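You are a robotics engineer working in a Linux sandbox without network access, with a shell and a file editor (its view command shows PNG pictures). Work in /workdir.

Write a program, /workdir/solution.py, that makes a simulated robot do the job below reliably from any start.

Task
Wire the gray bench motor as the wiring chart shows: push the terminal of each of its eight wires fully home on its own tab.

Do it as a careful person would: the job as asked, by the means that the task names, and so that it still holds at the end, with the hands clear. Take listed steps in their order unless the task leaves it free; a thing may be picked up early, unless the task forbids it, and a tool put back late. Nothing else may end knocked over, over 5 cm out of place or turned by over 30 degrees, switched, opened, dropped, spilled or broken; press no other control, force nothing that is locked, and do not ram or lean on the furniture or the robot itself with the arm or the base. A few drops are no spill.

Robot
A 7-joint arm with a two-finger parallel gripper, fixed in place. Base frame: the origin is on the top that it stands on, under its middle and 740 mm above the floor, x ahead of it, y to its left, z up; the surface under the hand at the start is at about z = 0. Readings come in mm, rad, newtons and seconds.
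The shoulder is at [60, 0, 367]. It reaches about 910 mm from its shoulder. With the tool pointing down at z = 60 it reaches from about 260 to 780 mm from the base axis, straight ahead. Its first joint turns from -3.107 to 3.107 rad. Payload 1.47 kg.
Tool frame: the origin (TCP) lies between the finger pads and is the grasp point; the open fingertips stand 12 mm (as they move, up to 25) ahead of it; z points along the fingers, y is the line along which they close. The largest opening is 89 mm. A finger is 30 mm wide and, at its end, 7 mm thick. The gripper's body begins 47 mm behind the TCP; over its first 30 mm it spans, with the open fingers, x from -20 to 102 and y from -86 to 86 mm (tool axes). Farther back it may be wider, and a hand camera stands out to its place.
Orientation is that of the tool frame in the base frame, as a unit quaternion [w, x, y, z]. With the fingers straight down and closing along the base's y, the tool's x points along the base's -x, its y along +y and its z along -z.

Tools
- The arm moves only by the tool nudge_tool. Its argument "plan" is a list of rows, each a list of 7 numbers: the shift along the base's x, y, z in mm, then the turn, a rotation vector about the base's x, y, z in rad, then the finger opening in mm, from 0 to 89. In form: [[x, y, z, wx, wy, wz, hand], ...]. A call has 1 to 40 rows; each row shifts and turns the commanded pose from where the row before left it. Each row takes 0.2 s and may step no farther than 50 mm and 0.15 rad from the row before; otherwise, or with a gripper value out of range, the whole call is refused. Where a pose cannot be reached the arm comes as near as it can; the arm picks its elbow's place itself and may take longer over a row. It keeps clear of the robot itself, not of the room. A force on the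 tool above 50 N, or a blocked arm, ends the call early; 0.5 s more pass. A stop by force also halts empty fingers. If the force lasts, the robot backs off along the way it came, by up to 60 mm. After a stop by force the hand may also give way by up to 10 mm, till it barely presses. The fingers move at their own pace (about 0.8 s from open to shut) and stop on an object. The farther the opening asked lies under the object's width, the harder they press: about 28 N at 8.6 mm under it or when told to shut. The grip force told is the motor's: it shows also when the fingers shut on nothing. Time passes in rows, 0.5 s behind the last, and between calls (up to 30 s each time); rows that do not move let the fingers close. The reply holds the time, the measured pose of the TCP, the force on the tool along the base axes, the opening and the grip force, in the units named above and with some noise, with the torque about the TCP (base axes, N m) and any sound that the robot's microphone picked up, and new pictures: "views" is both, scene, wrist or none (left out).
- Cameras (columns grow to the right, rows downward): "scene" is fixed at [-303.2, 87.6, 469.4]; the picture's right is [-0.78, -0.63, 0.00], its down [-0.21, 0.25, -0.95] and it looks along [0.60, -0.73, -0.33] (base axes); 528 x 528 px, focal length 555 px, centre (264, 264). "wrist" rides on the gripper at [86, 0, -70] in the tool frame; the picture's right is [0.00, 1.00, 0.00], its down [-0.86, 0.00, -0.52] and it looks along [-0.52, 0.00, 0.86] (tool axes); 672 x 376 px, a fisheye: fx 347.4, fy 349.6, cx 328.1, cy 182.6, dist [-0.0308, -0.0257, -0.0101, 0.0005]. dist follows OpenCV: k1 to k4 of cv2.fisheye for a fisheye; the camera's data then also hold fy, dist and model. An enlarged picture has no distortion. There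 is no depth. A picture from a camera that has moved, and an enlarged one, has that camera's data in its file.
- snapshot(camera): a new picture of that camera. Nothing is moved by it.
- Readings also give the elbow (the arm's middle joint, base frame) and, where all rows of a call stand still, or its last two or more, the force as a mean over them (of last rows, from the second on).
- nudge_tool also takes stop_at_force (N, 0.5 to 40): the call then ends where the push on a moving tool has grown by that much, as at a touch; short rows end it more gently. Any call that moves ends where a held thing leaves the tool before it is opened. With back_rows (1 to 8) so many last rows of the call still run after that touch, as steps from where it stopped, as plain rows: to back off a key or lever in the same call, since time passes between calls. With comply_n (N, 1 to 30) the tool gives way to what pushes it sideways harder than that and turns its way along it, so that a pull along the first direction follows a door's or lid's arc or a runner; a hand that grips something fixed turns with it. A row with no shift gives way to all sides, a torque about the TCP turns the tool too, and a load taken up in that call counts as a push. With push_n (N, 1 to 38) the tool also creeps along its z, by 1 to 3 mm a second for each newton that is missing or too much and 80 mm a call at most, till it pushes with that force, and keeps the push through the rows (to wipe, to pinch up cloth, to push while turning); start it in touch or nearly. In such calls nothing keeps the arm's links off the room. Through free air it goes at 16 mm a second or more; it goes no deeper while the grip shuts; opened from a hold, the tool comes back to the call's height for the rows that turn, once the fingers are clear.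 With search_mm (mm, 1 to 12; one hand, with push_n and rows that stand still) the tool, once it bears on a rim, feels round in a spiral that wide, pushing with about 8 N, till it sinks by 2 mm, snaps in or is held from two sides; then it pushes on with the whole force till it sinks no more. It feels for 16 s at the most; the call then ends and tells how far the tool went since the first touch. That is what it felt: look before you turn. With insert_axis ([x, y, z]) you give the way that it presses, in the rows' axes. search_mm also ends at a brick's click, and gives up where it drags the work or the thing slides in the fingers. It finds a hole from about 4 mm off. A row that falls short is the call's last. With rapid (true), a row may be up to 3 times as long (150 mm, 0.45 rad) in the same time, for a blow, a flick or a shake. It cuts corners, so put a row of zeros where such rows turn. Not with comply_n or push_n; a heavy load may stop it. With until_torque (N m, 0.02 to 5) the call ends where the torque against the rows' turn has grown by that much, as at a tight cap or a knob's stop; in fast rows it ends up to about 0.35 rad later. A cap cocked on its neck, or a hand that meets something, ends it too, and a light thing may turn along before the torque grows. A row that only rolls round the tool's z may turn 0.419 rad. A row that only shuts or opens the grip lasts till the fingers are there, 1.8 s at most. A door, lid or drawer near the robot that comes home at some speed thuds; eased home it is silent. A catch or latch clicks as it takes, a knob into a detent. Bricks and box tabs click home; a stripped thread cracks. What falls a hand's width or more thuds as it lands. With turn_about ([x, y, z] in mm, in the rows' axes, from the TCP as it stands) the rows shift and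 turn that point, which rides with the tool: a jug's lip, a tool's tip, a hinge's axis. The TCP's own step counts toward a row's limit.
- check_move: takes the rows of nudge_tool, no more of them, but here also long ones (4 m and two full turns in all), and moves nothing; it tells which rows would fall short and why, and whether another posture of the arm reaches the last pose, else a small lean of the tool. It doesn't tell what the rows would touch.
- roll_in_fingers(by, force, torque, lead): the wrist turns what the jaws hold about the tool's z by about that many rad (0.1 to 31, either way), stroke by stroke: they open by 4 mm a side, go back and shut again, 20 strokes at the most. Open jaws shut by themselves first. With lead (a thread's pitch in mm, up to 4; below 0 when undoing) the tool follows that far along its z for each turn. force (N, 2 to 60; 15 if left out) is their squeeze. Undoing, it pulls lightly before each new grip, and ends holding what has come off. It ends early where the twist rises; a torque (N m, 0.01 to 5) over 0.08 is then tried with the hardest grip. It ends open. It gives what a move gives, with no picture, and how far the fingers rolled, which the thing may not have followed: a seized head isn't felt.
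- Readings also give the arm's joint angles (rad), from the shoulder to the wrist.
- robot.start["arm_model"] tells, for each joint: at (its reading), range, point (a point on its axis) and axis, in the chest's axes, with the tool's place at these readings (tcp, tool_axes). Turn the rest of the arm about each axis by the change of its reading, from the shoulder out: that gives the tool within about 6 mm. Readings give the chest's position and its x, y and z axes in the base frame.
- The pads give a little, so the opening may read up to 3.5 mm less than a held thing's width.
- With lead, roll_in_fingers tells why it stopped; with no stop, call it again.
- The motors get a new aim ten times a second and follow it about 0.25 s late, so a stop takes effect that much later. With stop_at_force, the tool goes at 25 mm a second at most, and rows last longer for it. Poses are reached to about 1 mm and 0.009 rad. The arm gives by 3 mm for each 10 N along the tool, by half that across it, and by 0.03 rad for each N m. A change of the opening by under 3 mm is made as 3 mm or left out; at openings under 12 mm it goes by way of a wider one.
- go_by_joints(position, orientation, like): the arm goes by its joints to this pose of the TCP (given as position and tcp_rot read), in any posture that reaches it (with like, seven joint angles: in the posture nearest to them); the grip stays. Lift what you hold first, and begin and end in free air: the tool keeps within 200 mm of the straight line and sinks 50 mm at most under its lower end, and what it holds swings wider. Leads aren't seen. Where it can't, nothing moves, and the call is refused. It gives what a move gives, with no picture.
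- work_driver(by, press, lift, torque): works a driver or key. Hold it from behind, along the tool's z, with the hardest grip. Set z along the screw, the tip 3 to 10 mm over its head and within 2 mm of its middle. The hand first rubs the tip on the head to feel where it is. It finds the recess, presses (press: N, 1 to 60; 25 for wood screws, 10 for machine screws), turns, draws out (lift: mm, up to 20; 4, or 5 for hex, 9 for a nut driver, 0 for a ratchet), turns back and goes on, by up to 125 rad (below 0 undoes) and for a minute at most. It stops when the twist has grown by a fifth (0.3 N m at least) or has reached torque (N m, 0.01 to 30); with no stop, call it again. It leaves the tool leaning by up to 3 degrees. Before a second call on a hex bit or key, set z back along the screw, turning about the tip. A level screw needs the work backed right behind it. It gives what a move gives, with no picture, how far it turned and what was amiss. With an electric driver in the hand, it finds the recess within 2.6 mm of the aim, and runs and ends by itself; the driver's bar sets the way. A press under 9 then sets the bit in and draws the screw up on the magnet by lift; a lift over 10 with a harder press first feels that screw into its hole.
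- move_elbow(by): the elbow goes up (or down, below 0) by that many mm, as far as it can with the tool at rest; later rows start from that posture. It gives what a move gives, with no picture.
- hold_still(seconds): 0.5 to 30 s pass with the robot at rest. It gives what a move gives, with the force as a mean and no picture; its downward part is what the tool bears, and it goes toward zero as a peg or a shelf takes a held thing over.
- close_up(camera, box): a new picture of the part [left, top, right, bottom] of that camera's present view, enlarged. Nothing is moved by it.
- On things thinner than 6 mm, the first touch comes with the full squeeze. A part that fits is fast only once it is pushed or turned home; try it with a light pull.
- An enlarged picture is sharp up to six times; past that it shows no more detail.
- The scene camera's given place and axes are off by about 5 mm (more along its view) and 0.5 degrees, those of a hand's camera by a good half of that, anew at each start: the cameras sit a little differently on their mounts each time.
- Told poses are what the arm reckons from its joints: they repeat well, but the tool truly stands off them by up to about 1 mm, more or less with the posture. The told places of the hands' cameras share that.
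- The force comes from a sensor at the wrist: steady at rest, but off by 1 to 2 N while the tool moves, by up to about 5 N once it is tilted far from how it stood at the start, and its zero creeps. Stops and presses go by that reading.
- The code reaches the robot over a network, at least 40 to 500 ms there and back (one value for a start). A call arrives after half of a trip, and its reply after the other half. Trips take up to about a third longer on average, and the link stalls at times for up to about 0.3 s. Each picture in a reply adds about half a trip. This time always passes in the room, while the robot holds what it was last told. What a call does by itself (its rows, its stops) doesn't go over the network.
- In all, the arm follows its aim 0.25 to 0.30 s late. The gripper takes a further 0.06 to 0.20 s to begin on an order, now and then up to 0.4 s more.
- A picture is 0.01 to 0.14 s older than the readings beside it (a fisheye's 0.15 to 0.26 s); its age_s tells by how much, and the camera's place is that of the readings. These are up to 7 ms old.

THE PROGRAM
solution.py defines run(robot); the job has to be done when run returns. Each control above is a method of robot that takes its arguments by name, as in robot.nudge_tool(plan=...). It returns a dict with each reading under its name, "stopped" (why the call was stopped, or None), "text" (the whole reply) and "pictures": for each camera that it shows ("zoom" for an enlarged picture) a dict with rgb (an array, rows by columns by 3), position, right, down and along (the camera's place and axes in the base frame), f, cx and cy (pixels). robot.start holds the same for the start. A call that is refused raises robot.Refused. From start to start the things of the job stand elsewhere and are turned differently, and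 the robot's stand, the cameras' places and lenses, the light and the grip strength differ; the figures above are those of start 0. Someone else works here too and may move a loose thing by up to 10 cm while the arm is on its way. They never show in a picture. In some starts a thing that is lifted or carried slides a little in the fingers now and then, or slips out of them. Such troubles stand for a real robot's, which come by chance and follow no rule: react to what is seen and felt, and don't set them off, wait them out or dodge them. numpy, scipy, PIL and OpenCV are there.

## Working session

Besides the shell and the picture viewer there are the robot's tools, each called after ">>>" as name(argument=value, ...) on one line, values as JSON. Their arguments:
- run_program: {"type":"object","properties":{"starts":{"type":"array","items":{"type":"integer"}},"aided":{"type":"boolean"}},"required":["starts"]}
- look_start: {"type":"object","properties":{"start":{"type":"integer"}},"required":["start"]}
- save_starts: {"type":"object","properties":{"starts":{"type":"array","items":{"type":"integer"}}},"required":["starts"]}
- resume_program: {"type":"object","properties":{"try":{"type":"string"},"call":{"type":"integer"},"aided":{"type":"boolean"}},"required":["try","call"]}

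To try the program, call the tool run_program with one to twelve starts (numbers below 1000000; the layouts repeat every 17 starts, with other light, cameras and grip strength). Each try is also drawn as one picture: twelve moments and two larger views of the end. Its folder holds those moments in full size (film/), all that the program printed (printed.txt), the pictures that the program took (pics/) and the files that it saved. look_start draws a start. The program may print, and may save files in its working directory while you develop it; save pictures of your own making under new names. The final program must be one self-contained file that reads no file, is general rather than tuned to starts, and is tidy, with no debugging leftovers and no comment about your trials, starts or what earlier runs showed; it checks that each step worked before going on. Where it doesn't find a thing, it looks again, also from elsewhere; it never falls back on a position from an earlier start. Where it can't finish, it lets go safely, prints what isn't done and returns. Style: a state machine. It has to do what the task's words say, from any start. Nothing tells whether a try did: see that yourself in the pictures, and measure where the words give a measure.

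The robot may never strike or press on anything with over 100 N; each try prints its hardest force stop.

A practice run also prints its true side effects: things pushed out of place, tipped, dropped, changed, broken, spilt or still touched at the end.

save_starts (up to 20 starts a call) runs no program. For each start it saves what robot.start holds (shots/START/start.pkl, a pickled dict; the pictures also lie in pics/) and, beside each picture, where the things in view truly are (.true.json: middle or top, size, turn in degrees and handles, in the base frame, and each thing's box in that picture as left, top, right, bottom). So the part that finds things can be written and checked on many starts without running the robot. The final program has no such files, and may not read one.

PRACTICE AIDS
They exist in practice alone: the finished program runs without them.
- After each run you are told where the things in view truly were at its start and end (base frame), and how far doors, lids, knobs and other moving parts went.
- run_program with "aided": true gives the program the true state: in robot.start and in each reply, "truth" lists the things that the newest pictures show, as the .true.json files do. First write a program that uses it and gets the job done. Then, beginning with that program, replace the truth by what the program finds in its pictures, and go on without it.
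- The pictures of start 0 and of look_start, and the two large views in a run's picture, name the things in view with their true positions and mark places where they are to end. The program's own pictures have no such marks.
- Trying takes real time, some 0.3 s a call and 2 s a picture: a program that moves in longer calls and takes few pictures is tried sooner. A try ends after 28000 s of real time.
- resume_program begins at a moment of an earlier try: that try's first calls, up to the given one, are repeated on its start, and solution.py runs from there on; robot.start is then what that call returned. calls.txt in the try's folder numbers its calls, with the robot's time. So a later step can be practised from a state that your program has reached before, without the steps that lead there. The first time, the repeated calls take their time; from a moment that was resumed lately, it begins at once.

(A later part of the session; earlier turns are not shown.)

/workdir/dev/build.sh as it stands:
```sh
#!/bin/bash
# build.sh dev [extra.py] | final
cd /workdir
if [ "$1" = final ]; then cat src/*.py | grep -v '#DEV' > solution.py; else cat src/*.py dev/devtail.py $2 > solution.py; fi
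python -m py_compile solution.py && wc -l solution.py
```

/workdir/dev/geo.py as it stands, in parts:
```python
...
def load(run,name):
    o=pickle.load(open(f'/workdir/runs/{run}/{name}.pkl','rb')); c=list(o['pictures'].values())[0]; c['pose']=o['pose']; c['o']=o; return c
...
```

>>> run_program(starts=[0,2,6,9,10,15], aided=true)

```text
start 0: the program ran to its end; ended at 1056 s after 548 calls; force stops 1, the hardest at 50 N; side effects: none; picture: runs/019_start0/film.png
truly, at the start (base frame, mm): white motor wire middle [225.0, -399.0, 12.0]; white spade terminal middle [210.0, -454.0, 3.0], turned 175.0 degrees; black motor wire middle [198.0, -386.0, 9.0]; black spade terminal middle [158.0, -458.0, 3.0], turned -179.0 degrees; green motor wire middle [160.0, -368.0, 8.0]; green spade terminal middle [70.0, -444.0, 3.0], turned 180.0 degrees; red motor wire middle [234.0, -612.0, 17.0]; red spade terminal middle [210.0, -589.0, 3.0], turned 0.0 degrees; orange motor wire middle [209.0, -605.0, 10.0]; orange spade terminal middle [176.0, -545.0, 3.0], turned -1.0 degrees; brown motor wire middle [192.0, -615.0, 8.0]; brown spade terminal middle [145.0, -538.0, 3.0], turned 6.0 degrees; blue motor wire middle [184.0, -657.0, 7.0]; blue spade terminal middle [123.0, -596.0, 3.0], turned 8.0 degrees; yellow motor wire middle [161.0, -667.0, 6.0]; yellow spade terminal middle [72.0, -587.0, 3.0], turned 7.0 degrees
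truly, at the end (base frame, mm): white motor wire middle [232.0, -387.0, 12.0]; white spade terminal middle [188.0, -426.0, 3.0], turned 144.0 degrees; black motor wire middle [210.0, -382.0, 9.0]; black spade terminal middle [160.0, -452.0, 3.0], turned 166.0 degrees; green motor wire middle [162.0, -367.0, 8.0]; green spade terminal middle [70.0, -444.0, 3.0], turned 179.0 degrees; red motor wire middle [215.0, -552.0, 37.0]; red spade terminal middle [245.0, -522.0, 55.0], turned -86.0 degrees; orange motor wire middle [209.0, -574.0, 27.0]; orange spade terminal middle [246.0, -551.0, 56.0], turned -90.0 degrees; brown motor wire middle [200.0, -551.0, 23.0]; brown spade terminal middle [246.0, -491.0, 56.0], turned -90.0 degrees; blue motor wire middle [184.0, -657.0, 7.0]; blue spade terminal middle [123.0, -596.0, 3.0], turned 5.0 degrees; yellow motor wire middle [135.0, -604.0, 9.0]; yellow spade terminal middle [67.0, -590.0, 9.0], turned -5.0 degrees
^^^^^^^^^^^^^^^^^^^^^^^^^^^^^^^^^^^^^^^^^^^^^^^^
  File "solution.py", line 839, in follow
    self.reading = self.robot.nudge_tool(plan=np.array(rows[first:first + 40]).tolist(), **options)
                   ~~~~~~~~~~~~~~~~~~~~~^^^^^^^^^^^^^^^^^^^^^^^^^^^^^^^^^^^^^^^^^^^^^^^^^^^^^^^^^^^
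  File "solution.py", line 1308, in g
    o = f(**kw); _ST['calls'] += 1
           ~~~~~~~~~~~~^^
Refused: 94.8 is not a number from 0 to 89

start 2: the program ran to its end; ended at 956 s after 559 calls; force stops 0; side effects: none; picture: runs/019_start2/film.png
truly, at the start (base frame, mm): white motor wire middle [447.0, 273.0, 12.0]; white spade terminal middle [500.0, 259.0, 3.0], turned -88.0 degrees; black motor wire middle [428.0, 248.0, 9.0]; black spade terminal middle [493.0, 202.0, 3.0], turned -88.0 degrees; green motor wire middle [405.0, 218.0, 8.0]; green spade terminal middle [471.0, 128.0, 3.0], turned -90.0 degrees; red motor wire middle [637.0, 274.0, 13.0]; red spade terminal middle [592.0, 271.0, 3.0], turned 97.0 degrees; orange motor wire middle [676.0, 265.0, 10.0]; orange spade terminal middle [646.0, 226.0, 3.0], turned 89.0 degrees; brown motor wire middle [661.0, 240.0, 9.0]; brown spade terminal middle [582.0, 200.0, 3.0], turned 87.0 degrees; blue motor wire middle [703.0, 233.0, 7.0]; blue spade terminal middle [636.0, 178.0, 3.0], turned 90.0 degrees; yellow motor wire middle [695.0, 220.0, 6.0]; yellow spade terminal middle [585.0, 160.0, 3.0], turned 98.0 degrees
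truly, at the end (base frame, mm): white motor wire middle [497.0, 260.0, 60.0]; white spade terminal middle [528.0, 295.0, 98.0], turned 1.0 degrees; black motor wire middle [471.0, 252.0, 45.0]; black spade terminal middle [498.0, 295.0, 98.0], turned 1.0 degrees; green motor wire middle [517.0, 243.0, 38.0]; green spade terminal middle [590.0, 295.0, 98.0], turned 1.0 degrees; red motor wire middle [599.0, 267.0, 36.0]; red spade terminal middle [571.0, 295.0, 56.0], turned 0.0 degrees; orange motor wire middle [624.0, 256.0, 33.0]; orange spade terminal middle [601.0, 295.0, 56.0], turned 0.0 degrees; brown motor wire middle [597.0, 247.0, 24.0]; brown spade terminal middle [541.0, 295.0, 56.0], turned 0.0 degrees; blue motor wire middle [606.0, 240.0, 36.0]; blue spade terminal middle [558.0, 295.0, 98.0], turned 0.0 degrees; yellow motor wire middle [595.0, 219.0, 21.0]; yellow spade terminal middle [513.0, 294.0, 56.0], turned 11.0 degrees

start 6: the program ran to its end; ended at 1096 s after 628 calls; force stops 0; side effects: none; picture: runs/019_start6/film.png
truly, at the start (base frame, mm): white motor wire middle [325.0, -380.0, 12.0]; white spade terminal middle [305.0, -408.0, 3.0], turned -175.0 degrees; black motor wire middle [312.0, -386.0, 10.0]; black spade terminal middle [279.0, -466.0, 3.0], turned 174.0 degrees; green motor wire middle [269.0, -366.0, 8.0]; green spade terminal middle [175.0, -440.0, 3.0], turned -174.0 degrees; red motor wire middle [327.0, -598.0, 14.0]; red spade terminal middle [312.0, -559.0, 3.0], turned 6.0 degrees; orange motor wire middle [317.0, -627.0, 10.0]; orange spade terminal middle [282.0, -598.0, 3.0], turned -2.0 degrees; brown motor wire middle [307.0, -624.0, 8.0]; brown spade terminal middle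 [280.0, -552.0, 3.0], turned -5.0 degrees; blue motor wire middle [284.0, -630.0, 7.0]; blue spade terminal middle [232.0, -538.0, 3.0], turned 2.0 degrees; yellow motor wire middle [254.0, -642.0, 6.0]; yellow spade terminal middle [163.0, -539.0, 3.0], turned -3.0 degrees
truly, at the end (base frame, mm): white motor wire middle [311.0, -452.0, 67.0]; white spade terminal middle [346.0, -478.0, 98.0], turned -90.0 degrees; black motor wire middle [306.0, -424.0, 39.0]; black spade terminal middle [346.0, -448.0, 98.0], turned -90.0 degrees; green motor wire middle [297.0, -454.0, 39.0]; green spade terminal middle [346.0, -540.0, 98.0], turned -90.0 degrees; red motor wire middle [318.0, -548.0, 35.0]; red spade terminal middle [346.0, -521.0, 56.0], turned -90.0 degrees; orange motor wire middle [309.0, -573.0, 29.0]; orange spade terminal middle [346.0, -551.0, 56.0], turned -90.0 degrees; brown motor wire middle [297.0, -544.0, 23.0]; brown spade terminal middle [346.0, -491.0, 56.0], turned -90.0 degrees; blue motor wire middle [296.0, -572.0, 36.0]; blue spade terminal middle [346.0, -508.0, 98.0], turned -90.0 degrees; yellow motor wire middle [280.0, -549.0, 17.0]; yellow spade terminal middle [346.0, -461.0, 56.0], turned -90.0 degrees

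start 9: the program ran to its end; ended at 41 s after 36 calls; force stops 0; side effects: none; picture: runs/019_start9/film.png
truly, at the start (base frame, mm): white motor wire middle [335.0, -434.0, 13.0]; white spade terminal middle [325.0, -474.0, 3.0], turned 179.0 degrees; black motor wire middle [310.0, -411.0, 9.0]; black spade terminal middle [267.0, -456.0, 3.0], turned -175.0 degrees; green motor wire middle [280.0, -394.0, 8.0]; green spade terminal middle [195.0, -451.0, 3.0], turned 178.0 degrees; red motor wire middle [320.0, -630.0, 13.0]; red spade terminal middle [325.0, -583.0, 3.0], turned -8.0 degrees; orange motor wire middle [312.0, -670.0, 10.0]; orange spade terminal middle [274.0, -632.0, 3.0], turned 0.0 degrees; brown motor wire middle [296.0, -667.0, 9.0]; brown spade terminal middle [244.0, -591.0, 3.0], turned -5.0 degrees; blue motor wire middle [285.0, -703.0, 7.0]; blue spade terminal middle [235.0, -635.0, 3.0], turned -2.0 degrees; yellow motor wire middle [256.0, -719.0, 6.0]; yellow spade terminal middle [154.0, -646.0, 3.0], turned -5.0 degrees
truly, at the end (base frame, mm): white motor wire middle [335.0, -434.0, 13.0]; white spade terminal middle [325.0, -474.0, 3.0], turned 179.0 degrees; black motor wire middle [310.0, -411.0, 9.0]; black spade terminal middle [267.0, -456.0, 3.0], turned -175.0 degrees; green motor wire middle [280.0, -394.0, 8.0]; green spade terminal middle [195.0, -451.0, 3.0], turned 178.0 degrees; red motor wire middle [320.0, -630.0, 13.0]; red spade terminal middle [325.0, -583.0, 3.0], turned -8.0 degrees; orange motor wire middle [312.0, -670.0, 10.0]; orange spade terminal middle [274.0, -632.0, 3.0], turned 0.0 degrees; brown motor wire middle [296.0, -667.0, 9.0]; brown spade terminal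 middle [244.0, -591.0, 3.0], turned -5.0 degrees; blue motor wire middle [285.0, -703.0, 7.0]; blue spade terminal middle [235.0, -635.0, 3.0], turned -2.0 degrees; yellow motor wire middle [256.0, -719.0, 6.0]; yellow spade terminal middle [154.0, -646.0, 3.0], turned -5.0 degrees
^^^^^^^^^^^^^^^^^^^^^^^^^^^^^^^^^^^^^^^^^^^^^^^^
  File "solution.py", line 839, in follow
    self.reading = self.robot.nudge_tool(plan=np.array(rows[first:first + 40]).tolist(), **options)
                   ~~~~~~~~~~~~~~~~~~~~~^^^^^^^^^^^^^^^^^^^^^^^^^^^^^^^^^^^^^^^^^^^^^^^^^^^^^^^^^^^
  File "solution.py", line 1308, in g
    o = f(**kw); _ST['calls'] += 1
           ~~~~~~~~~~~~^^
Refused: 94.9 is not a number from 0 to 89

start 10: the program ran to its end; ended at 152 s after 123 calls; force stops 0; side effects: none; picture: runs/019_start10/film.png
truly, at the start (base frame, mm): white motor wire middle [313.0, 222.0, 12.0]; white spade terminal middle [374.0, 225.0, 3.0], turned -88.0 degrees; black motor wire middle [294.0, 192.0, 9.0]; black spade terminal middle [373.0, 151.0, 3.0], turned -86.0 degrees; green motor wire middle [272.0, 158.0, 8.0]; green spade terminal middle [351.0, 71.0, 3.0], turned -86.0 degrees; red motor wire middle [487.0, 217.0, 13.0]; red spade terminal middle [440.0, 204.0, 3.0], turned 94.0 degrees; orange motor wire middle [504.0, 204.0, 10.0]; orange spade terminal middle [446.0, 171.0, 3.0], turned 85.0 degrees; brown motor wire middle [522.0, 192.0, 8.0]; brown spade terminal middle [453.0, 143.0, 3.0], turned 87.0 degrees; blue motor wire middle [554.0, 179.0, 7.0]; blue spade terminal middle [491.0, 115.0, 3.0], turned 94.0 degrees; yellow motor wire middle [541.0, 150.0, 7.0]; yellow spade terminal middle [436.0, 71.0, 3.0], turned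 88.0 degrees
truly, at the end (base frame, mm): white motor wire middle [297.0, 220.0, 12.0]; white spade terminal middle [342.0, 171.0, 4.0], turned -138.0 degrees; black motor wire middle [294.0, 194.0, 9.0]; black spade terminal middle [373.0, 151.0, 3.0], turned -88.0 degrees; green motor wire middle [272.0, 158.0, 7.0]; green spade terminal middle [351.0, 71.0, 3.0], turned -86.0 degrees; red motor wire middle [487.0, 217.0, 13.0]; red spade terminal middle [440.0, 204.0, 3.0], turned 94.0 degrees; orange motor wire middle [504.0, 204.0, 10.0]; orange spade terminal middle [446.0, 171.0, 3.0], turned 85.0 degrees; brown motor wire middle [522.0, 192.0, 8.0]; brown spade terminal middle [453.0, 143.0, 3.0], turned 87.0 degrees; blue motor wire middle [554.0, 179.0, 7.0]; blue spade terminal middle [491.0, 115.0, 3.0], turned 94.0 degrees; yellow motor wire middle [541.0, 150.0, 7.0]; yellow spade terminal middle [436.0, 71.0, 3.0], turned 88.0 degrees
^^^^^^^^^^^^^^^^^^^^^^^^^^^^^^^^^^^^^^^^^^^^^^^^
  File "solution.py", line 839, in follow
    self.reading = self.robot.nudge_tool(plan=np.array(rows[first:first + 40]).tolist(), **options)
                   ~~~~~~~~~~~~~~~~~~~~~^^^^^^^^^^^^^^^^^^^^^^^^^^^^^^^^^^^^^^^^^^^^^^^^^^^^^^^^^^^
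  File "solution.py", line 1308, in g
    o = f(**kw); _ST['calls'] += 1
           ~~~~~~~~~~~~^^
Refused: 93.6 is not a number from 0 to 89

start 15: the program ran to its end; ended at 895 s after 540 calls; force stops 0; side effects: none; picture: runs/019_start15/film.png
truly, at the start (base frame, mm): white motor wire middle [319.0, -406.0, 12.0]; white spade terminal middle [313.0, -465.0, 3.0], turned -174.0 degrees; black motor wire middle [291.0, -382.0, 9.0]; black spade terminal middle [239.0, -449.0, 3.0], turned -178.0 degrees; green motor wire middle [266.0, -374.0, 7.0]; green spade terminal middle [191.0, -461.0, 3.0], turned -175.0 degrees; red motor wire middle [341.0, -612.0, 21.0]; red spade terminal middle [335.0, -584.0, 3.0], turned 0.0 degrees; orange motor wire middle [314.0, -611.0, 10.0]; orange spade terminal middle [280.0, -557.0, 3.0], turned 5.0 degrees; brown motor wire middle [294.0, -618.0, 8.0]; brown spade terminal middle [249.0, -544.0, 3.0], turned 0.0 degrees; blue motor wire middle [280.0, -655.0, 7.0]; blue spade terminal middle [222.0, -593.0, 3.0], turned 3.0 degrees; yellow motor wire middle [253.0, -637.0, 7.0]; yellow spade terminal middle [183.0, -527.0, 3.0], turned 2.0 degrees
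truly, at the end (base frame, mm): white motor wire middle [311.0, -449.0, 57.0]; white spade terminal middle [346.0, -478.0, 98.0], turned -89.0 degrees; black motor wire middle [303.0, -419.0, 45.0]; black spade terminal middle [346.0, -448.0, 98.0], turned -89.0 degrees; green motor wire middle [294.0, -467.0, 37.0]; green spade terminal middle [346.0, -540.0, 98.0], turned -89.0 degrees; red motor wire middle [318.0, -552.0, 32.0]; red spade terminal middle [345.0, -521.0, 55.0], turned -88.0 degrees; orange motor wire middle [309.0, -576.0, 27.0]; orange spade terminal middle [346.0, -551.0, 56.0], turned -90.0 degrees; brown motor wire middle [298.0, -546.0, 23.0]; brown spade terminal middle [346.0, -491.0, 56.0], turned -90.0 degrees; blue motor wire middle [302.0, -573.0, 36.0]; blue spade terminal middle [346.0, -508.0, 98.0], turned -90.0 degrees; yellow motor wire middle [286.0, -554.0, 15.0]; yellow spade terminal middle [345.0, -461.0, 56.0], turned -89.0 degrees
```

```bash
cd /workdir; grep -v 'eye\|view' runs/019_start9/log.txt | cut -c1-250 | head -40; echo; grep -h 'eye' runs/019_start9/log.txt | cut -c1-250 | head -12; grep -h 'elbow\|short\|BLOCKED' runs/019_*/log.txt | cut -c1-260 | head -60
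```

```text
[0s c0] == find_motor None
   c3 n20 w89 [ 175.8 -497.7  450.3] yaw5.6 tilt-20.0 F [-0.3 -0.2 -0.2] 88.9 0.0 j-0.1,-0.3,1.6,1.9  
[6s c5] find_board 6.89 27
[6s c5] == calibrate None
   c6 n4 w89 [-110.1    0.5  379.6] yaw0.1 tilt-0.0 F [ 0.1  0.1 -0.3] 88.9 0.0 j-0.0,0.0,1.4,1.9  
   c7 n6 w89 [-110.    -0.3  200.5] yaw0.1 tilt-0.1 F [-0.  -0.1  0. ] 88.9 0.1 j-0.1,0.0,0.9,1.9  
[11s c9] calib 606 [0.05] [-3.72  0.37  0.01  0.    0.   -0.53 -0.   -0.51  2.18 -0.04 -0.01 -0.01  0.01]
   c10 n5 w89 [-74.8 -45.1 119.6] yaw34.8 tilt-0.2 F [ 0.  -0.  -0.2] 88.9 0.1 j0.1,-0.1,0.9,1.4  
[14s c12] calib 699 [0.06 0.05] [-2.68 -2.62  0.   -0.    0.   -0.8  -1.93  0.54  2.43  0.01 -0.18  0.23  0.  ]
   c13 n10 w89 [-75.8  54.4 119.9] yaw-34.8 tilt0.3 F [-0.5  0.2  0.2] 88.9 0.1 j-0.2,0.2,0.7,2.5  
[18s c15] calib 703 [0.07 0.06 0.11] [-2.7  -1.96  0.   -0.01  0.02 -0.76 -1.85  1.62  2.53  0.22 -0.06  0.19 -0.  ]
   c16 n5 w89 [-50.4   4.3 100.1] yaw-0.4 tilt0.2 F [-0.1  0.4 -0.1] 88.9 0.0 j-0.0,0.0,0.7,2.0  
[21s c18] calib 543 [0.07 0.08 0.11 0.07] [-2.7  -1.97  0.   -0.01  0.02 -0.68 -2.1   1.45  2.62  0.18 -0.03  0.1   0.01]
   c19 n4 w89 [-55.    5.7  89.7] yaw-0.0 tilt25.0 F [-0.3 -0.7 -0.8] 88.9 0.1 j0.3,0.4,0.5,1.5  
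[24s c21] calib 546 [0.07 0.07 0.11 0.1  0.09] [-2.66 -1.95 -0.11 -0.02  0.02 -0.55 -2.4   1.49  2.71  0.19  0.02 -0.01  0.01]
   c22 n7 w17 [-150.1   -0.5  200.6] yaw-0.2 tilt-20.0 F [-0.3 -0.7 -0.2] 17.1 0.0 j-0.2,-0.3,1.1,2.1  
[28s c24] fingers 48 [-0.11 -0.11 -0.18 -0.2   0.01  0.01 -0.87 -0.9 ] [0.08 0.17 0.09 0.11 0.1 ] [-2.67 -1.61 -0.14  0.01  0.01 -0.77 -1.54  1.94  3.2   0.27 -0.08  0.16 -0.01]
[29s c26] == read_chart None
   c27 n9 w89 [-170.5    0.8  300.3] yaw0.4 tilt44.8 F [-0.1 -0.  -0.2] 88.9 0.0 j0.1,0.8,1.2,1.1  
[33s c29] == survey None
   c30 n10 w89 [-58.3 -80.3 224.7] yaw-0.3 tilt-21.2 F [0.1 0.1 0.1] 88.9 0.1 j-0.2,-0.1,1.7,2.0  
[37s c31] short [-58.83 -80.14 224.34] [-52. -85. 220.]
   c32 n1 w89 [-58.8 -80.1 224.3] yaw-0.3 tilt-21.2 F [-0.4 -0.2 -0.2] 88.9 0.2 j-0.2,-0.1,1.7,2.0  
[39s c33] short [-58.83 -80.14 224.34] [-52. -85. 220.]
   c34 n1 w89 [-58.8 -80.1 224.3] yaw-0.3 tilt-21.2 F [-0.3 -0.3 -0.4] 88.9 0.1 j-0.2,-0.1,1.7,2.0  
[40s c35] short [-59.13 -80.34 224.14] [-52. -85. 220.]
[40s c35] BLOCKED the arm fell short of its aim
[40s c35] == let_go None
[40s c35] Traceback (most recent call last):
  File "solution.py", line 1325, in run
    (DEVMAIN if 'DEVMAIN' in globals() else Job.run)(j)
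    ~~~~~~~~~~~~~~~~~~~~~~~~~~~~~~~~~~~~~~~~~~~~~~~~^^^
  File "solution.py", line 964, in run
    state = state()
  File "solution.py", line 1194, in let_go
    self.arm.grip(max(self.arm.opening, self.arm.width + 6))
    ~~~~~~~~~~~~~^^^^^^^^^^^^^^^^^^^^^^^^^^^^^^^^^^^^^^^^^^^
  File "solution.py", line 895, in grip
    self.nudge((0, 0, 0))
    ~~~~~~~~~~^^^^^^^^^^^

[6s c5] eye [-0.09  0.11  0.01] ['stopped', '2.59 times; it has an f, cx and cy of its own']
[11s c9] eye [-0.19  0.32 -0.2 ] ['stopped', '3.18 times; it has an f, cx and cy of its own']
[14s c12] eye [0.01 0.79 0.23] ['stopped', '2.60 times; it has an f, cx and cy of its own']
[18s c15] eye [-0.06 -0.2  -0.03] ['stopped', '2.57 times; it has an f, cx and cy of its own']
[21s c18] eye [ 0.26  0.25 -0.27] ['stopped', '1.64 times; it has an f, cx and cy of its own']
[24s c21] eye [-0.19  0.2  -0.49] ['stopped', '1.80 times; it has an f, cx and cy of its own']
[28s c24] eye [-0.25  0.49  0.06] ['stopped', '3.76 times; it has an f, cx and cy of its own']
[29s c26] eye [-0.25  0.59  0.05] ['stopped', '1.50 times; it has an f, cx and cy of its own']
[33s c29] eye [-0.18 -0.07 -0.84] ['stopped', '2.12 times; it has an f, cx and cy of its own']
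[72s c44] BLOCKED stopped in row 5: the force on the tool passed its limit at 50 N (the readings are from after the stop); the commanded pose is now the measured one
[214s c110] elbow [-1.012, 0.354, -0.625, 2.068, 0.445, 0.838, 1.236] [109.1, -136.1, 626.9]
[216s c111] elbow [-1.388, 0.297, -0.225, 2.079, 0.264, 0.794, 1.363] [73.0, -134.1, 632.2] time_s: 215.9
[357s c180] elbow [-0.998, 0.358, -0.641, 2.066, 0.456, 0.841, 1.227] [111.1, -137.0, 627.0]
[358s c181] elbow [-1.328, 0.302, -0.288, 2.077, 0.29, 0.799, 1.342] [78.1, -135.0, 631.8] time_s: 358.4
[452s c235] elbow [-1.127, 0.323, -0.496, 2.082, 0.384, 0.808, 1.276] [96.0, -133.9, 629.9]
[453s c236] elbow [-1.127, 0.323, -0.496, 2.082, 0.384, 0.808, 1.274] [96.0, -133.9, 629.9] time_s: 452.6
[496s c256] elbow [-0.963, 0.375, -0.682, 2.056, 0.485, 0.857, 1.208] [115.8, -137.9, 625.1]
[497s c257] elbow [-1.246, 0.314, -0.375, 2.07, 0.33, 0.812, 1.314] [85.0, -136.2, 631.0] time_s: 497.0
[542s c280] elbow [-1.143, 0.323, -0.485, 2.079, 0.387, 0.812, 1.269] [95.0, -135.1, 630.0]
[543s c281] elbow [-1.143, 0.323, -0.485, 2.079, 0.387, 0.812, 1.269] [95.0, -135.1, 630.0] time_s: 542.8
[614s c312] elbow [-0.997, 0.358, -0.644, 2.066, 0.459, 0.84, 1.229] [110.9, -135.9, 627.0]
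[616s c313] elbow [-1.393, 0.295, -0.222, 2.079, 0.265, 0.792, 1.365] [72.9, -133.9, 632.0] time_s: 615.7
[687s c353] elbow [-1.119, 0.33, -0.511, 2.072, 0.394, 0.82, 1.264] [97.1, -135.0, 628.9]
[688s c354] elbow [-1.119, 0.33, -0.511, 2.072, 0.394, 0.82, 1.264] [97.1, -135.0, 628.9] time_s: 688.3
[758s c385] elbow [-0.958, 0.372, -0.684, 2.061, 0.482, 0.852, 1.208] [116.1, -137.0, 624.9]
[759s c386] elbow [-1.237, 0.314, -0.384, 2.072, 0.333, 0.81, 1.309] [86.1, -135.8, 631.0] time_s: 758.9
[890s c465] elbow [-1.082, 0.342, -0.552, 2.065, 0.41, 0.831, 1.262] [101.8, -136.9, 627.9]
[891s c466] elbow [-1.082, 0.342, -0.552, 2.065, 0.41, 0.831, 1.262] [101.8, -136.9, 627.9] time_s: 891.2
[961s c506] elbow [-0.918, 0.386, -0.731, 2.059, 0.506, 0.862, 1.192] [120.9, -137.2, 624.1]
[962s c507] elbow [-1.122, 0.332, -0.508, 2.066, 0.391, 0.826, 1.272] [96.9, -135.9, 629.1] time_s: 962.2
[1037s c540] elbow [-1.011, 0.353, -0.627, 2.066, 0.445, 0.838, 1.234] [108.9, -136.0, 626.9]
[1038s c541] elbow [-1.525, 0.29, -0.082, 2.08, 0.204, 0.785, 1.401] [62.0, -134.0, 632.9] time_s: 1038.5
[1052s c543] short [ -98.81 -190.87  214.92] [ -72. -245.  220.]
[1054s c545] short [ -98.81 -190.87  214.92] [ -72. -245.  220.]
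[1056s c547] short [ -98.81 -190.87  214.92] [ -72. -245.  220.]
[1056s c547] BLOCKED the arm fell short of its aim
[52s c39] elbow [-0.379, -0.19, 0.524, 2.649, 0.347, 0.67, 1.438] [60.0, 28.1, 662.9]
[53s c40] elbow [-0.379, -0.19, 0.524, 2.649, 0.347, 0.67, 1.438] [60.0, 28.1, 662.9] time_s: 52.7
[84s c55] short [-93.52  84.3   76.81] [-114.79   96.87  180.  ]
[86s c57] short [-93.52  84.3   76.81] [-114.79   96.87  180.  ]
[88s c59] short [-93.52  84.3   76.81] [-114.79   96.87  180.  ]
[88s c59] BLOCKED the arm fell short of its aim
[92s c62] short [-93.42  84.1   77.71] [-106.81   92.04  124.39]
[94s c64] short [-93.42  84.1   77.71] [-106.81   92.04  124.39]
[96s c66] short [-93.42  84.1   77.71] [-106.81   92.04  124.39]
[96s c66] BLOCKED the arm fell short of its aim
[99s c69] short [-94.32  84.7   77.71] [-107.61   92.44  125.19]
[101s c71] short [-94.32  84.7   77.71] [-107.61   92.44  125.19]
[103s c73] short [-94.32  84.7   77.71] [-107.61   92.44  125.19]
[103s c73] BLOCKED the arm fell short of its aim
[106s c76] short [-94.32  84.7   77.61] [-107.61   92.44  125.19]
[108s c78] short [-94.32  84.7   77.61] [-107.61   92.44  125.19]
[110s c80] short [-94.32  84.7   77.61] [-107.61   92.44  125.19]
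[110s c80] BLOCKED the arm fell short of its aim
[113s c83] short [-94.32  84.7   77.61] [-107.61   92.44  125.19]
[115s c85] short [-94.32  84.7   77.61] [-107.61   92.44  125.19]
[117s c87] short [-94.32  84.7   77.61] [-107.61   92.44  125.19]
[117s c87] BLOCKED the arm fell short of its aim
[120s c90] short [-94.32  84.7   77.61] [-107.61   92.44  125.19]
[122s c92] short [-94.32  84.7   77.61] [-107.61   92.44  125.19]
[124s c94] short [-94.32  84.7   77.61] [-107.61   92.44  125.19]
[124s c94] BLOCKED the arm fell short of its aim
[127s c97] short [-94.32  84.7   77.51] [-107.61   92.44  125.09]
[129s c99] short [-94.32  84.7   77.51] [-107.61   92.44  125.09]
[131s c101] short [-94.32  84.7   77.51] [-107.61   92.44  125.09]
[131s c101] BLOCKED the arm fell short of its aim
[134s c104] short [-94.32  84.7   77.51] [-107.61   92.44  125.09]
[136s c106] short [-94.32  84.7   77.51] [-107.61   92.44  125.09]
[138s c108] short [-94.32  84.7   77.51] [-107.61   92.44  125.09]
```

```bash
cd /workdir; grep -v 'eye\|view' runs/019_start10/log.txt | cut -c1-200 | sed -n '22,62p'; echo ------; grep -v 'eye\|view' runs/019_start0/log.txt | cut -c1-220 | sed -n '20,60p'
```

```text
   c31 n10 w89 [-51.9 -84.4 219.8] yaw-0.1 tilt-25.0 F [-0.3  0.2  0.4] 88.8 0.1 j1.0,-0.8,1.4,2.7  
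   c34 n5 w89 [-52.1  84.4 220.7] yaw-0.1 tilt-25.0 F [-0.1  0.2  0.2] 88.8 0.0 j1.3,-0.2,1.1,2.5  
   c37 n5 w89 [-194.8   -0.6  194.5] yaw-0.3 tilt7.1 F [0.3 0.1 0.1] 88.8 0.0 j0.5,0.3,0.7,1.4  
[52s c39] elbow [-0.379, -0.19, 0.524, 2.649, 0.347, 0.67, 1.438] [60.0, 28.1, 662.9]
[53s c40] elbow [-0.379, -0.19, 0.524, 2.649, 0.347, 0.67, 1.438] [60.0, 28.1, 662.9] time_s: 52.7
position: [405.8, 63.6, 194.2]
tcp_rot: [0.042, -0.705, 0.707, 0.042]
ft_force: [-0.1, 
[53s c40] loose {2: (-55, -34, 3, 93, 0, 0), 3: (-87, -40, 3, 84, 0, 0), 1: (-115, -47, 3, 87, 0, 0), 0: (-188, -29, 3, 87, 0, 0), 5: (-33, 32, 3, -87, 0, 0), 4: (-107, 33, 3, -86, 0, 0), 6: (-143, -8
[53s c40] == choose None
[53s c40] plan 5 False 200 ('ends', 67, 35.0, array([10.2,  0. , 23.9]), array([0.31, 0.02]))
[53s c40] == approach 5
   c41 n4 w35 [-70.6  31.3 164.6] yaw3.1 tilt17.9 F [ 0.3  0.2 -0.1] 34.8 0.1 j0.6,0.7,0.5,1.3  
   c42 n5 w35 [-51.1  31.2  88.8] yaw2.7 tilt18.4 F [ 0.2  0.  -0.1] 34.8 0.1 j0.6,0.8,0.2,1.3  
[64s c44] close look [-32.8   31.83   3.31] -88.4 [ 0.55 -0.64  0.  ] [0.93 0.71] free [-34.56  31.92   5.07] [-88.  -0.  -2.] [0.96 0.86]
[64s c44] plan 5 False inf ('ends', 67, 35.0, array([10.2,  0. , 23.9]), array([0.31, 0.01]))
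[64s c44] == pick 5
   c45 n1 w35 [-49.9  31.6  85.8] yaw2.0 tilt18.0 F [ 0.2  0.  -0.1] 34.8 0.1 j0.6,0.8,0.1,1.3  
   c46 n5 w35 [-33.3  31.4  41. ] yaw1.6 tilt18.1 F [ 0.6 -0.1  0.2] 34.8 0.0 j0.6,0.8,-0.0,1.3  
   c48 n7 w35 [-30.9  32.   29.7] yaw1.6 tilt18.0 F [-0.2 -0.3  1.5] 34.8 0.0 j0.6,0.8,-0.1,1.3  
[70s c48] down [-0.35  0.09  0.47]
   c49 n1 w22 [-30.6  33.   30.1] yaw1.8 tilt17.8 F [0.3 1.1 3.5] 27.6 16.2 j0.6,0.8,-0.1,1.3  
[72s c49] == set_down 5
[72s c49] rest [-82.   78.    3.3] -120
   c50 n18 w22 [-82.4  77.9  36.4] yaw-30.1 tilt17.9 F [-0.1 -0.1  0. ] 27.6 16.1 j1.0,0.8,-0.6,1.6  
   c51 n3 w22 [-80.4  76.9  30. ] yaw-30.1 tilt18.0 F [0.5 0.1 0.7] 27.6 15.8 j1.0,0.8,-0.6,1.6  
[78s c51] == let_go 5
   c52 n1 w34 [-80.4  77.1  30.1] yaw-29.5 tilt17.9 F [0.1 0.  0.3] 33.6 0.1 j1.0,0.8,-0.6,1.6  
[80s c52] == withdraw 5
   c53 n11 w34 [-93.5  84.5  76.8] yaw-29.5 tilt17.9 F [ 0.2 -0.3 -0.3] 33.6 0.0 j1.2,0.9,-0.4,1.7  
   c54 n6 w34 [-93.5  84.3  76.8] yaw-29.5 tilt17.9 F [ 0.2 -0.3 -0.4] 33.6 0.0 j1.2,0.9,-0.4,1.7  
[84s c55] short [-93.52  84.3   76.81] [-114.79   96.87  180.  ]
   c56 n6 w34 [-93.5  84.3  76.8] yaw-29.5 tilt17.9 F [ 0.2 -0.  -0.4] 33.6 0.1 j1.2,0.9,-0.4,1.7  
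[86s c57] short [-93.52  84.3   76.81] [-114.79   96.87  180.  ]
   c58 n6 w34 [-93.5  84.3  76.8] yaw-29.5 tilt17.9 F [ 0.2 -0.  -0.3] 33.6 0.0 j1.2,0.9,-0.4,1.7  
[88s c59] short [-93.52  84.3   76.81] [-114.79   96.87  180.  ]
[88s c59] BLOCKED the arm fell short of its aim
[88s c59] == let_go 5
   c60 n1 w40 [-93.5  84.3  76.8] yaw-29.5 tilt17.9 F [ 0.2 -0.1 -0.3] 39.6 0.1 j1.2,0.9,-0.4,1.7  
[89s c60] == withdraw 5
   c61 n11 w40 [-93.5  84.2  77.7] yaw-29.5 tilt17.9 F [ 0.3 -0.  -0.2] 39.6 0.0 j1.2,0.9,-0.4,1.7  
------
[31s c29] == survey None
   c30 n10 w89 [-51.5 -85.  218.7] yaw-0.6 tilt-25.0 F [-0.3 -0.4 -0.7] 88.8 0.1 j-0.1,-0.3,1.2,2.1  
   c33 n5 w89 [-52.1  84.8 220.5] yaw0.4 tilt-25.0 F [-0.3 -0.6 -0.9] 88.8 0.1 j-0.2,-0.4,1.1,2.3  
   c36 n5 w89 [-194.9    0.8  195.6] yaw-0.2 tilt7.0 F [-0.2  0.1 -0.1] 88.8 0.1 j-0.2,0.2,0.8,1.4  
[43s c38] loose {2: (-48, -84, 3, 88, 0, 0), 3: (-82, -40, 3, 88, 0, 0), 1: (-113, -33, 3, 96, 0, 0), 0: (-187, -82, 3, 97, 0, 0), 5: (-49, 52, 3, -94, 0, 0), 4: (-100, 46, 3, -89, 0, 0), 6: (-136, -92, 3, 98, 0, 0), 7: 
[43s c38] == choose None
[43s c38] plan 5 False 200 ('sides', 58, np.int64(14), array([-17.5,   0. ,  24.5]), array([ 0.16, -0.01]))
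[43s c38] == approach 5
   c39 n14 w14 [-75.1  37.3 164.5] yaw86.1 tilt0.1 F [ 0.  -0.1 -0.1] 14.1 0.1 j0.1,0.2,0.6,0.1  
   c40 n5 w14 [-63.7  35.5  88.5] yaw85.8 tilt-0.1 F [-0.1 -0.2 -0.1] 14.1 0.0 j0.1,0.2,0.4,0.1  
[68s c42] close look [-49.85  53.09   3.31] -94.7 [-1.15  0.74  0.  ] [0.67 0.59] free [-50.3   51.72   5.67] [-95.  -0.  -1.] [0.71 0.7 ]
[68s c42] plan 5 False inf ('sides', 49, np.int64(14), array([ 4.5, -0. , 24.5]), array([ 0.16, -0.01]))
[68s c42] == pick 5
   c43 n2 w14 [-62.1  57.9  87.2] yaw85.3 tilt-0.3 F [-0.1 -0.2 -0.2] 14.1 0.0 j0.1,0.2,0.4,0.1  
   c44 n5 w14 [-57.3  58.6  51.8] yaw85.4 tilt0.3 F [-0.1 -0.2  0.1] 14.1 0.1 j0.2,0.3,0.3,0.1  stopped in row 5: the force on the tool passed its limit at 50 N (the 
[72s c44] BLOCKED stopped in row 5: the force on the tool passed its limit at 50 N (the readings are from after the stop); the commanded pose is now the measured one
[72s c44] == let_go 5
   c45 n1 w20 [-57.8  58.6  51.8] yaw85.4 tilt0.4 F [-0.5 -0.1 -0. ] 19.9 0.1 j0.2,0.3,0.3,0.1  
[74s c45] == withdraw 5
   c46 n11 w20 [-65.2  58.6 101.1] yaw85.2 tilt0.4 F [-0.1 -0.  -0.4] 19.9 0.0 j0.1,0.2,0.4,0.1  
   c47 n4 w20 [-78.4  59.3 180.1] yaw85.2 tilt0.2 F [ 0.  -0.  -0.2] 19.9 0.1 j0.1,0.2,0.6,0.1  
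[78s c47] == survey 5
   c48 n16 w89 [-51.3 -85.1 220.5] yaw0.1 tilt-24.7 F [-0.5 -0.3 -0.9] 88.8 0.1 j-0.3,-0.2,1.2,2.0  
   c51 n5 w89 [-51.9  85.9 219.4] yaw0.0 tilt-25.0 F [-0.6 -0.4 -0.8] 88.8 0.2 j-0.3,-0.4,1.1,2.3  
   c54 n5 w89 [-194.2    0.7  195.3] yaw-0.3 tilt7.0 F [-0.1  0.3 -0. ] 88.8 0.0 j-0.3,0.3,0.8,1.3  
[89s c56] loose {2: (-48, -84, 3, 90, 0, 0), 3: (-82, -40, 3, 89, 0, 0), 1: (-112, -33, 3, 97, 0, 0), 0: (-187, -82, 3, 99, 0, 0), 5: (-49, 51, 6, -95, -2, 26), 4: (-100, 46, 3, -89, 0, 0), 6: (-136, -92, 3, 98, 0, 0), 7
[89s c56] == choose 5
[89s c56] plan 5 False 200 ('ends', 65, 35.0, array([ 9.7,  0. , 23.4]), array([ 0.21, -0.02]))
[89s c56] == approach 5
   c57 n4 w35 [-73.2  52.8 165.1] yaw-4.8 tilt11.9 F [-0.1  0.3 -0.1] 35.3 0.0 j-0.2,0.5,0.6,1.5  
   c58 n5 w35 [-58.   51.8  91.3] yaw-4.7 tilt11.9 F [-0.1  0.4 -0.1] 35.3 0.1 j-0.1,0.6,0.4,1.4  
[114s c60] close look [-48.87  52.67   3.3 ] -95.4 [ 0.58  1.41 -2.25] [0.94 0.68] free [-49.54  52.82   4.13] [-94.  -2.  14.] [0.97 0.64]
[114s c60] plan 5 False inf ('ends', 65, 35.0, array([ 9.8,  0. , 23.9]), array([ 0.21, -0.02]))
[114s c60] == pick 5
   c61 n1 w35 [-56.2  53.4  87.2] yaw-5.3 tilt12.1 F [-0.1  0.1 -0.1] 35.3 0.0 j-0.1,0.6,0.4,1.4  
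   c62 n5 w35 [-46.4  52.3  40.6] yaw-5.3 tilt12.1 F [-0.1  0.2 -0. ] 35.3 0.1 j-0.0,0.7,0.3,1.3  
   c64 n7 w35 [-45.3  52.4  28.6] yaw-5.9 tilt12.1 F [-0.1  0.4  1. ] 35.3 0.9 j-0.0,0.7,0.3,1.3  
[120s c64] down [-0.97  0.14 -0.13]
   c65 n1 w22 [-45.4  51.9  29.3] yaw-5.9 tilt12.0 F [-0.5 -0.3  1.7] 27.3 14.0 j-0.0,0.7,0.3,1.3  
[122s c65] == set_down 5
[122s c65] rest [-70.   84.    3.3] -115
```

```bash
cd /workdir; sed -n '50,58p' runs/019_start10/calls.txt | cut -c1-400; cat > dev/e1.py <<'E'

def DEVMAIN(j):
    r=j.robot
    print(r.start['text'][:900])
    for rows in ([[0,-10,20,0,0,0,34]],[[0,0,20,0,0,0,34]],[[0,0,20,0,0,0,34]]*5,[[-12,-21,103,0,0,0,34]]):
        o=r.check_move(plan=rows); print(rows[0],len(rows),{k:v for k,v in o.items() if k not in ('truth','pictures')})
    o=r.nudge_tool(plan=[[-2,-4,17,0,0,0,34]]*3); print(o['text'][:900])
E
dev/build.sh dev dev/e1.py; python - <<'E'
import pickle
d=pickle.load(open('/workdir/shots/10/start.pkl','rb'))
print(d['arm_model'])
E
```

```text
50 77.1 s nudge_tool
51 78.4 s nudge_tool
52 79.5 s nudge_tool
53 82.3 s nudge_tool
54 83.2 s nudge_tool
55 84.3 s hold_still
56 85.2 s nudge_tool
57 86.3 s hold_still
58 87.2 s nudge_tool
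1342 solution.py
{'at': [1.02049, -0.514, 0.12392, 2.21884, 0.06144, 1.43431, -2.02406], 'range': [[-3.05433, 3.05433], [-2.02458, 2.05949], [-3.05433, 3.05433], [-0.05236, 3.15905], [-3.05433, 3.05433], [-1.65806, 3.10669], [-3.05433, 3.05433]], 'point': [[60.0, 0.0, 0.0], [60.0, 0.0, 0.0], [-15.3, -122.8, 255.2], [2.9, -80.7, 280.8], [150.9, 236.3, 310.6], [150.9, 236.3, 310.6], [184.0, 304.6, 213.6]], 'axis': [[0.0, 0.0, 1.0], [-0.8524, 0.5229, 0.0], [-0.2571, -0.4191, 0.8708], [-0.9021, 0.4271, -0.0608], [0.4314, 0.8918, -0.1366], [-0.9002, 0.4355, 0.0], [-0.0002, -0.0005, -1.0]], 'slides': [False, False, False, False, False, False, False], 'tcp': [184.0, 304.5, 63.8], 'tool_axes': [[-1.0, -0.0028, 0.0002], [-0.0028, 1.0, -0.0005], [-0.0002, -0.0005, -1.0]]}
```

>>> resume_program(try="019_start10", call=53)

```text
start 10: the program ran to its end; ended at 84 s after 6 calls; force stops 0; side effects: none; picture: runs/020_start10/film.png
truly, at the start (base frame, mm): white motor wire middle [313.0, 222.0, 12.0]; white spade terminal middle [374.0, 225.0, 3.0], turned -88.0 degrees; black motor wire middle [294.0, 192.0, 9.0]; black spade terminal middle [373.0, 151.0, 3.0], turned -86.0 degrees; green motor wire middle [272.0, 158.0, 8.0]; green spade terminal middle [351.0, 71.0, 3.0], turned -86.0 degrees; red motor wire middle [487.0, 217.0, 13.0]; red spade terminal middle [440.0, 204.0, 3.0], turned 94.0 degrees; orange motor wire middle [504.0, 204.0, 10.0]; orange spade terminal middle [446.0, 171.0, 3.0], turned 85.0 degrees; brown motor wire middle [522.0, 192.0, 8.0]; brown spade terminal middle [453.0, 143.0, 3.0], turned 87.0 degrees; blue motor wire middle [554.0, 179.0, 7.0]; blue spade terminal middle [491.0, 115.0, 3.0], turned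 94.0 degrees; yellow motor wire middle [541.0, 150.0, 7.0]; yellow spade terminal middle [436.0, 71.0, 3.0], turned 88.0 degrees
truly, at the end (base frame, mm): white motor wire middle [297.0, 220.0, 12.0]; white spade terminal middle [342.0, 171.0, 4.0], turned -138.0 degrees; black motor wire middle [294.0, 194.0, 9.0]; black spade terminal middle [373.0, 151.0, 3.0], turned -88.0 degrees; green motor wire middle [272.0, 158.0, 7.0]; green spade terminal middle [351.0, 71.0, 3.0], turned -86.0 degrees; red motor wire middle [487.0, 217.0, 13.0]; red spade terminal middle [440.0, 204.0, 3.0], turned 94.0 degrees; orange motor wire middle [504.0, 204.0, 10.0]; orange spade terminal middle [446.0, 171.0, 3.0], turned 85.0 degrees; brown motor wire middle [522.0, 192.0, 8.0]; brown spade terminal middle [453.0, 143.0, 3.0], turned 87.0 degrees; blue motor wire middle [554.0, 179.0, 7.0]; blue spade terminal middle [491.0, 115.0, 3.0], turned 94.0 degrees; yellow motor wire middle [541.0, 150.0, 7.0]; yellow spade terminal middle [436.0, 71.0, 3.0], turned 88.0 degrees
time_s: 82.3
position: [320.8, 164.9, 76.5]
tcp_rot: [0.135, -0.497, 0.854, 0.078]
ft_force: [0.3, 0.2, -0.3]
ft_torque: [-0.02, 0.03, 0.0]
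width: 33.6
grip_force: 0.0
joint angles: [-0.585, 0.531, 1.19, 2.902, 0.909, -0.415, 1.658]
elbow: [224.9, -50.0, 610.0]
joints allow a turn about the tool's z of: [0.0, -0.175]
chest position: [-0.1, 0.2, 367.1]
chest axes: [[1.0, 0.0, 0.0], [0.0, 1.0, 0.0], [0.0, 0.0, 1.0]]
[0, -10, 20, 0, 0, 0, 34] 1 {'stopped': None, 'text': "would fall short: row 1 (row 1: the arm would meet the robot's body; short by 23.0 mm and 0.0 rad; another posture of the arm reaches the last pose)", 'would fall short': "row 1 (row 1: the arm would meet the robot's body; short by 23.0 mm and 0.0 rad; another posture of the arm reaches the last pose)"}
[0, 0, 20, 0, 0, 0, 34] 1 {'stopped': None, 'text': "would fall short: row 1 (row 1: the arm would meet the robot's body; short by 20.0 mm and 0.0 rad; another posture of the arm reaches the last pose)", 'would fall short': "row 1 (row 1: the arm would meet the robot's body; short by 20.0 mm and 0.0 rad; another posture of the arm reaches the last pose)"}
[0, 0, 20, 0, 0, 0, 34] 5 {'stopped': None, 'text': "would fall short: row 1, 2, 3, 4, 5 (row 1: the arm would meet the robot's body; short by 20.0 mm and 0.0 rad; another posture of the arm reaches the last pose)", 'would fall short': "row 1, 2, 3, 4, 5 (row 1: the arm would meet the robot's body; short by 20.0 mm and 0.0 rad; another posture of the arm reaches the last pose)"}
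[-12, -21, 103, 0, 0, 0, 34] 1 {'stopped': None, 'text': "would fall short: row 1 (row 1: the arm would meet the robot's body; short by 106.0 mm and 0.0 rad; another posture of the arm reaches the last pose)", 'would fall short': "row 1 (row 1: the arm would meet the robot's body; short by 106.0 mm and 0.0 rad; another posture of the arm reaches the last pose)"}
time_s: 83.9
position: [321.0, 164.9, 76.4]
tcp_rot: [0.135, -0.497, 0.854, 0.078]
ft_force: [0.0, 0.4, -0.4]
ft_torque: [-0.05, 0.0, 0.0]
width: 33.6
grip_force: 0.0
joint angles: [-0.583, 0.532, 1.189, 2.901, 0.909, -0.415, 1.658]
elbow: [224.9, -50.0, 610.0]
out of reach, approached as far as the arm can: row 1 (row 1: the arm would meet the robot's body; short by 18.0 mm and 0.0 rad)
joints allow a turn about the tool's z of: [0.0, -0.175]
chest position: [-0.1, 0.2, 367.1]
chest axes: [[1.0, 0.0, 0.0], [0.0, 1.0, 0.0], [0.0, 0.0, 1.0]]
```

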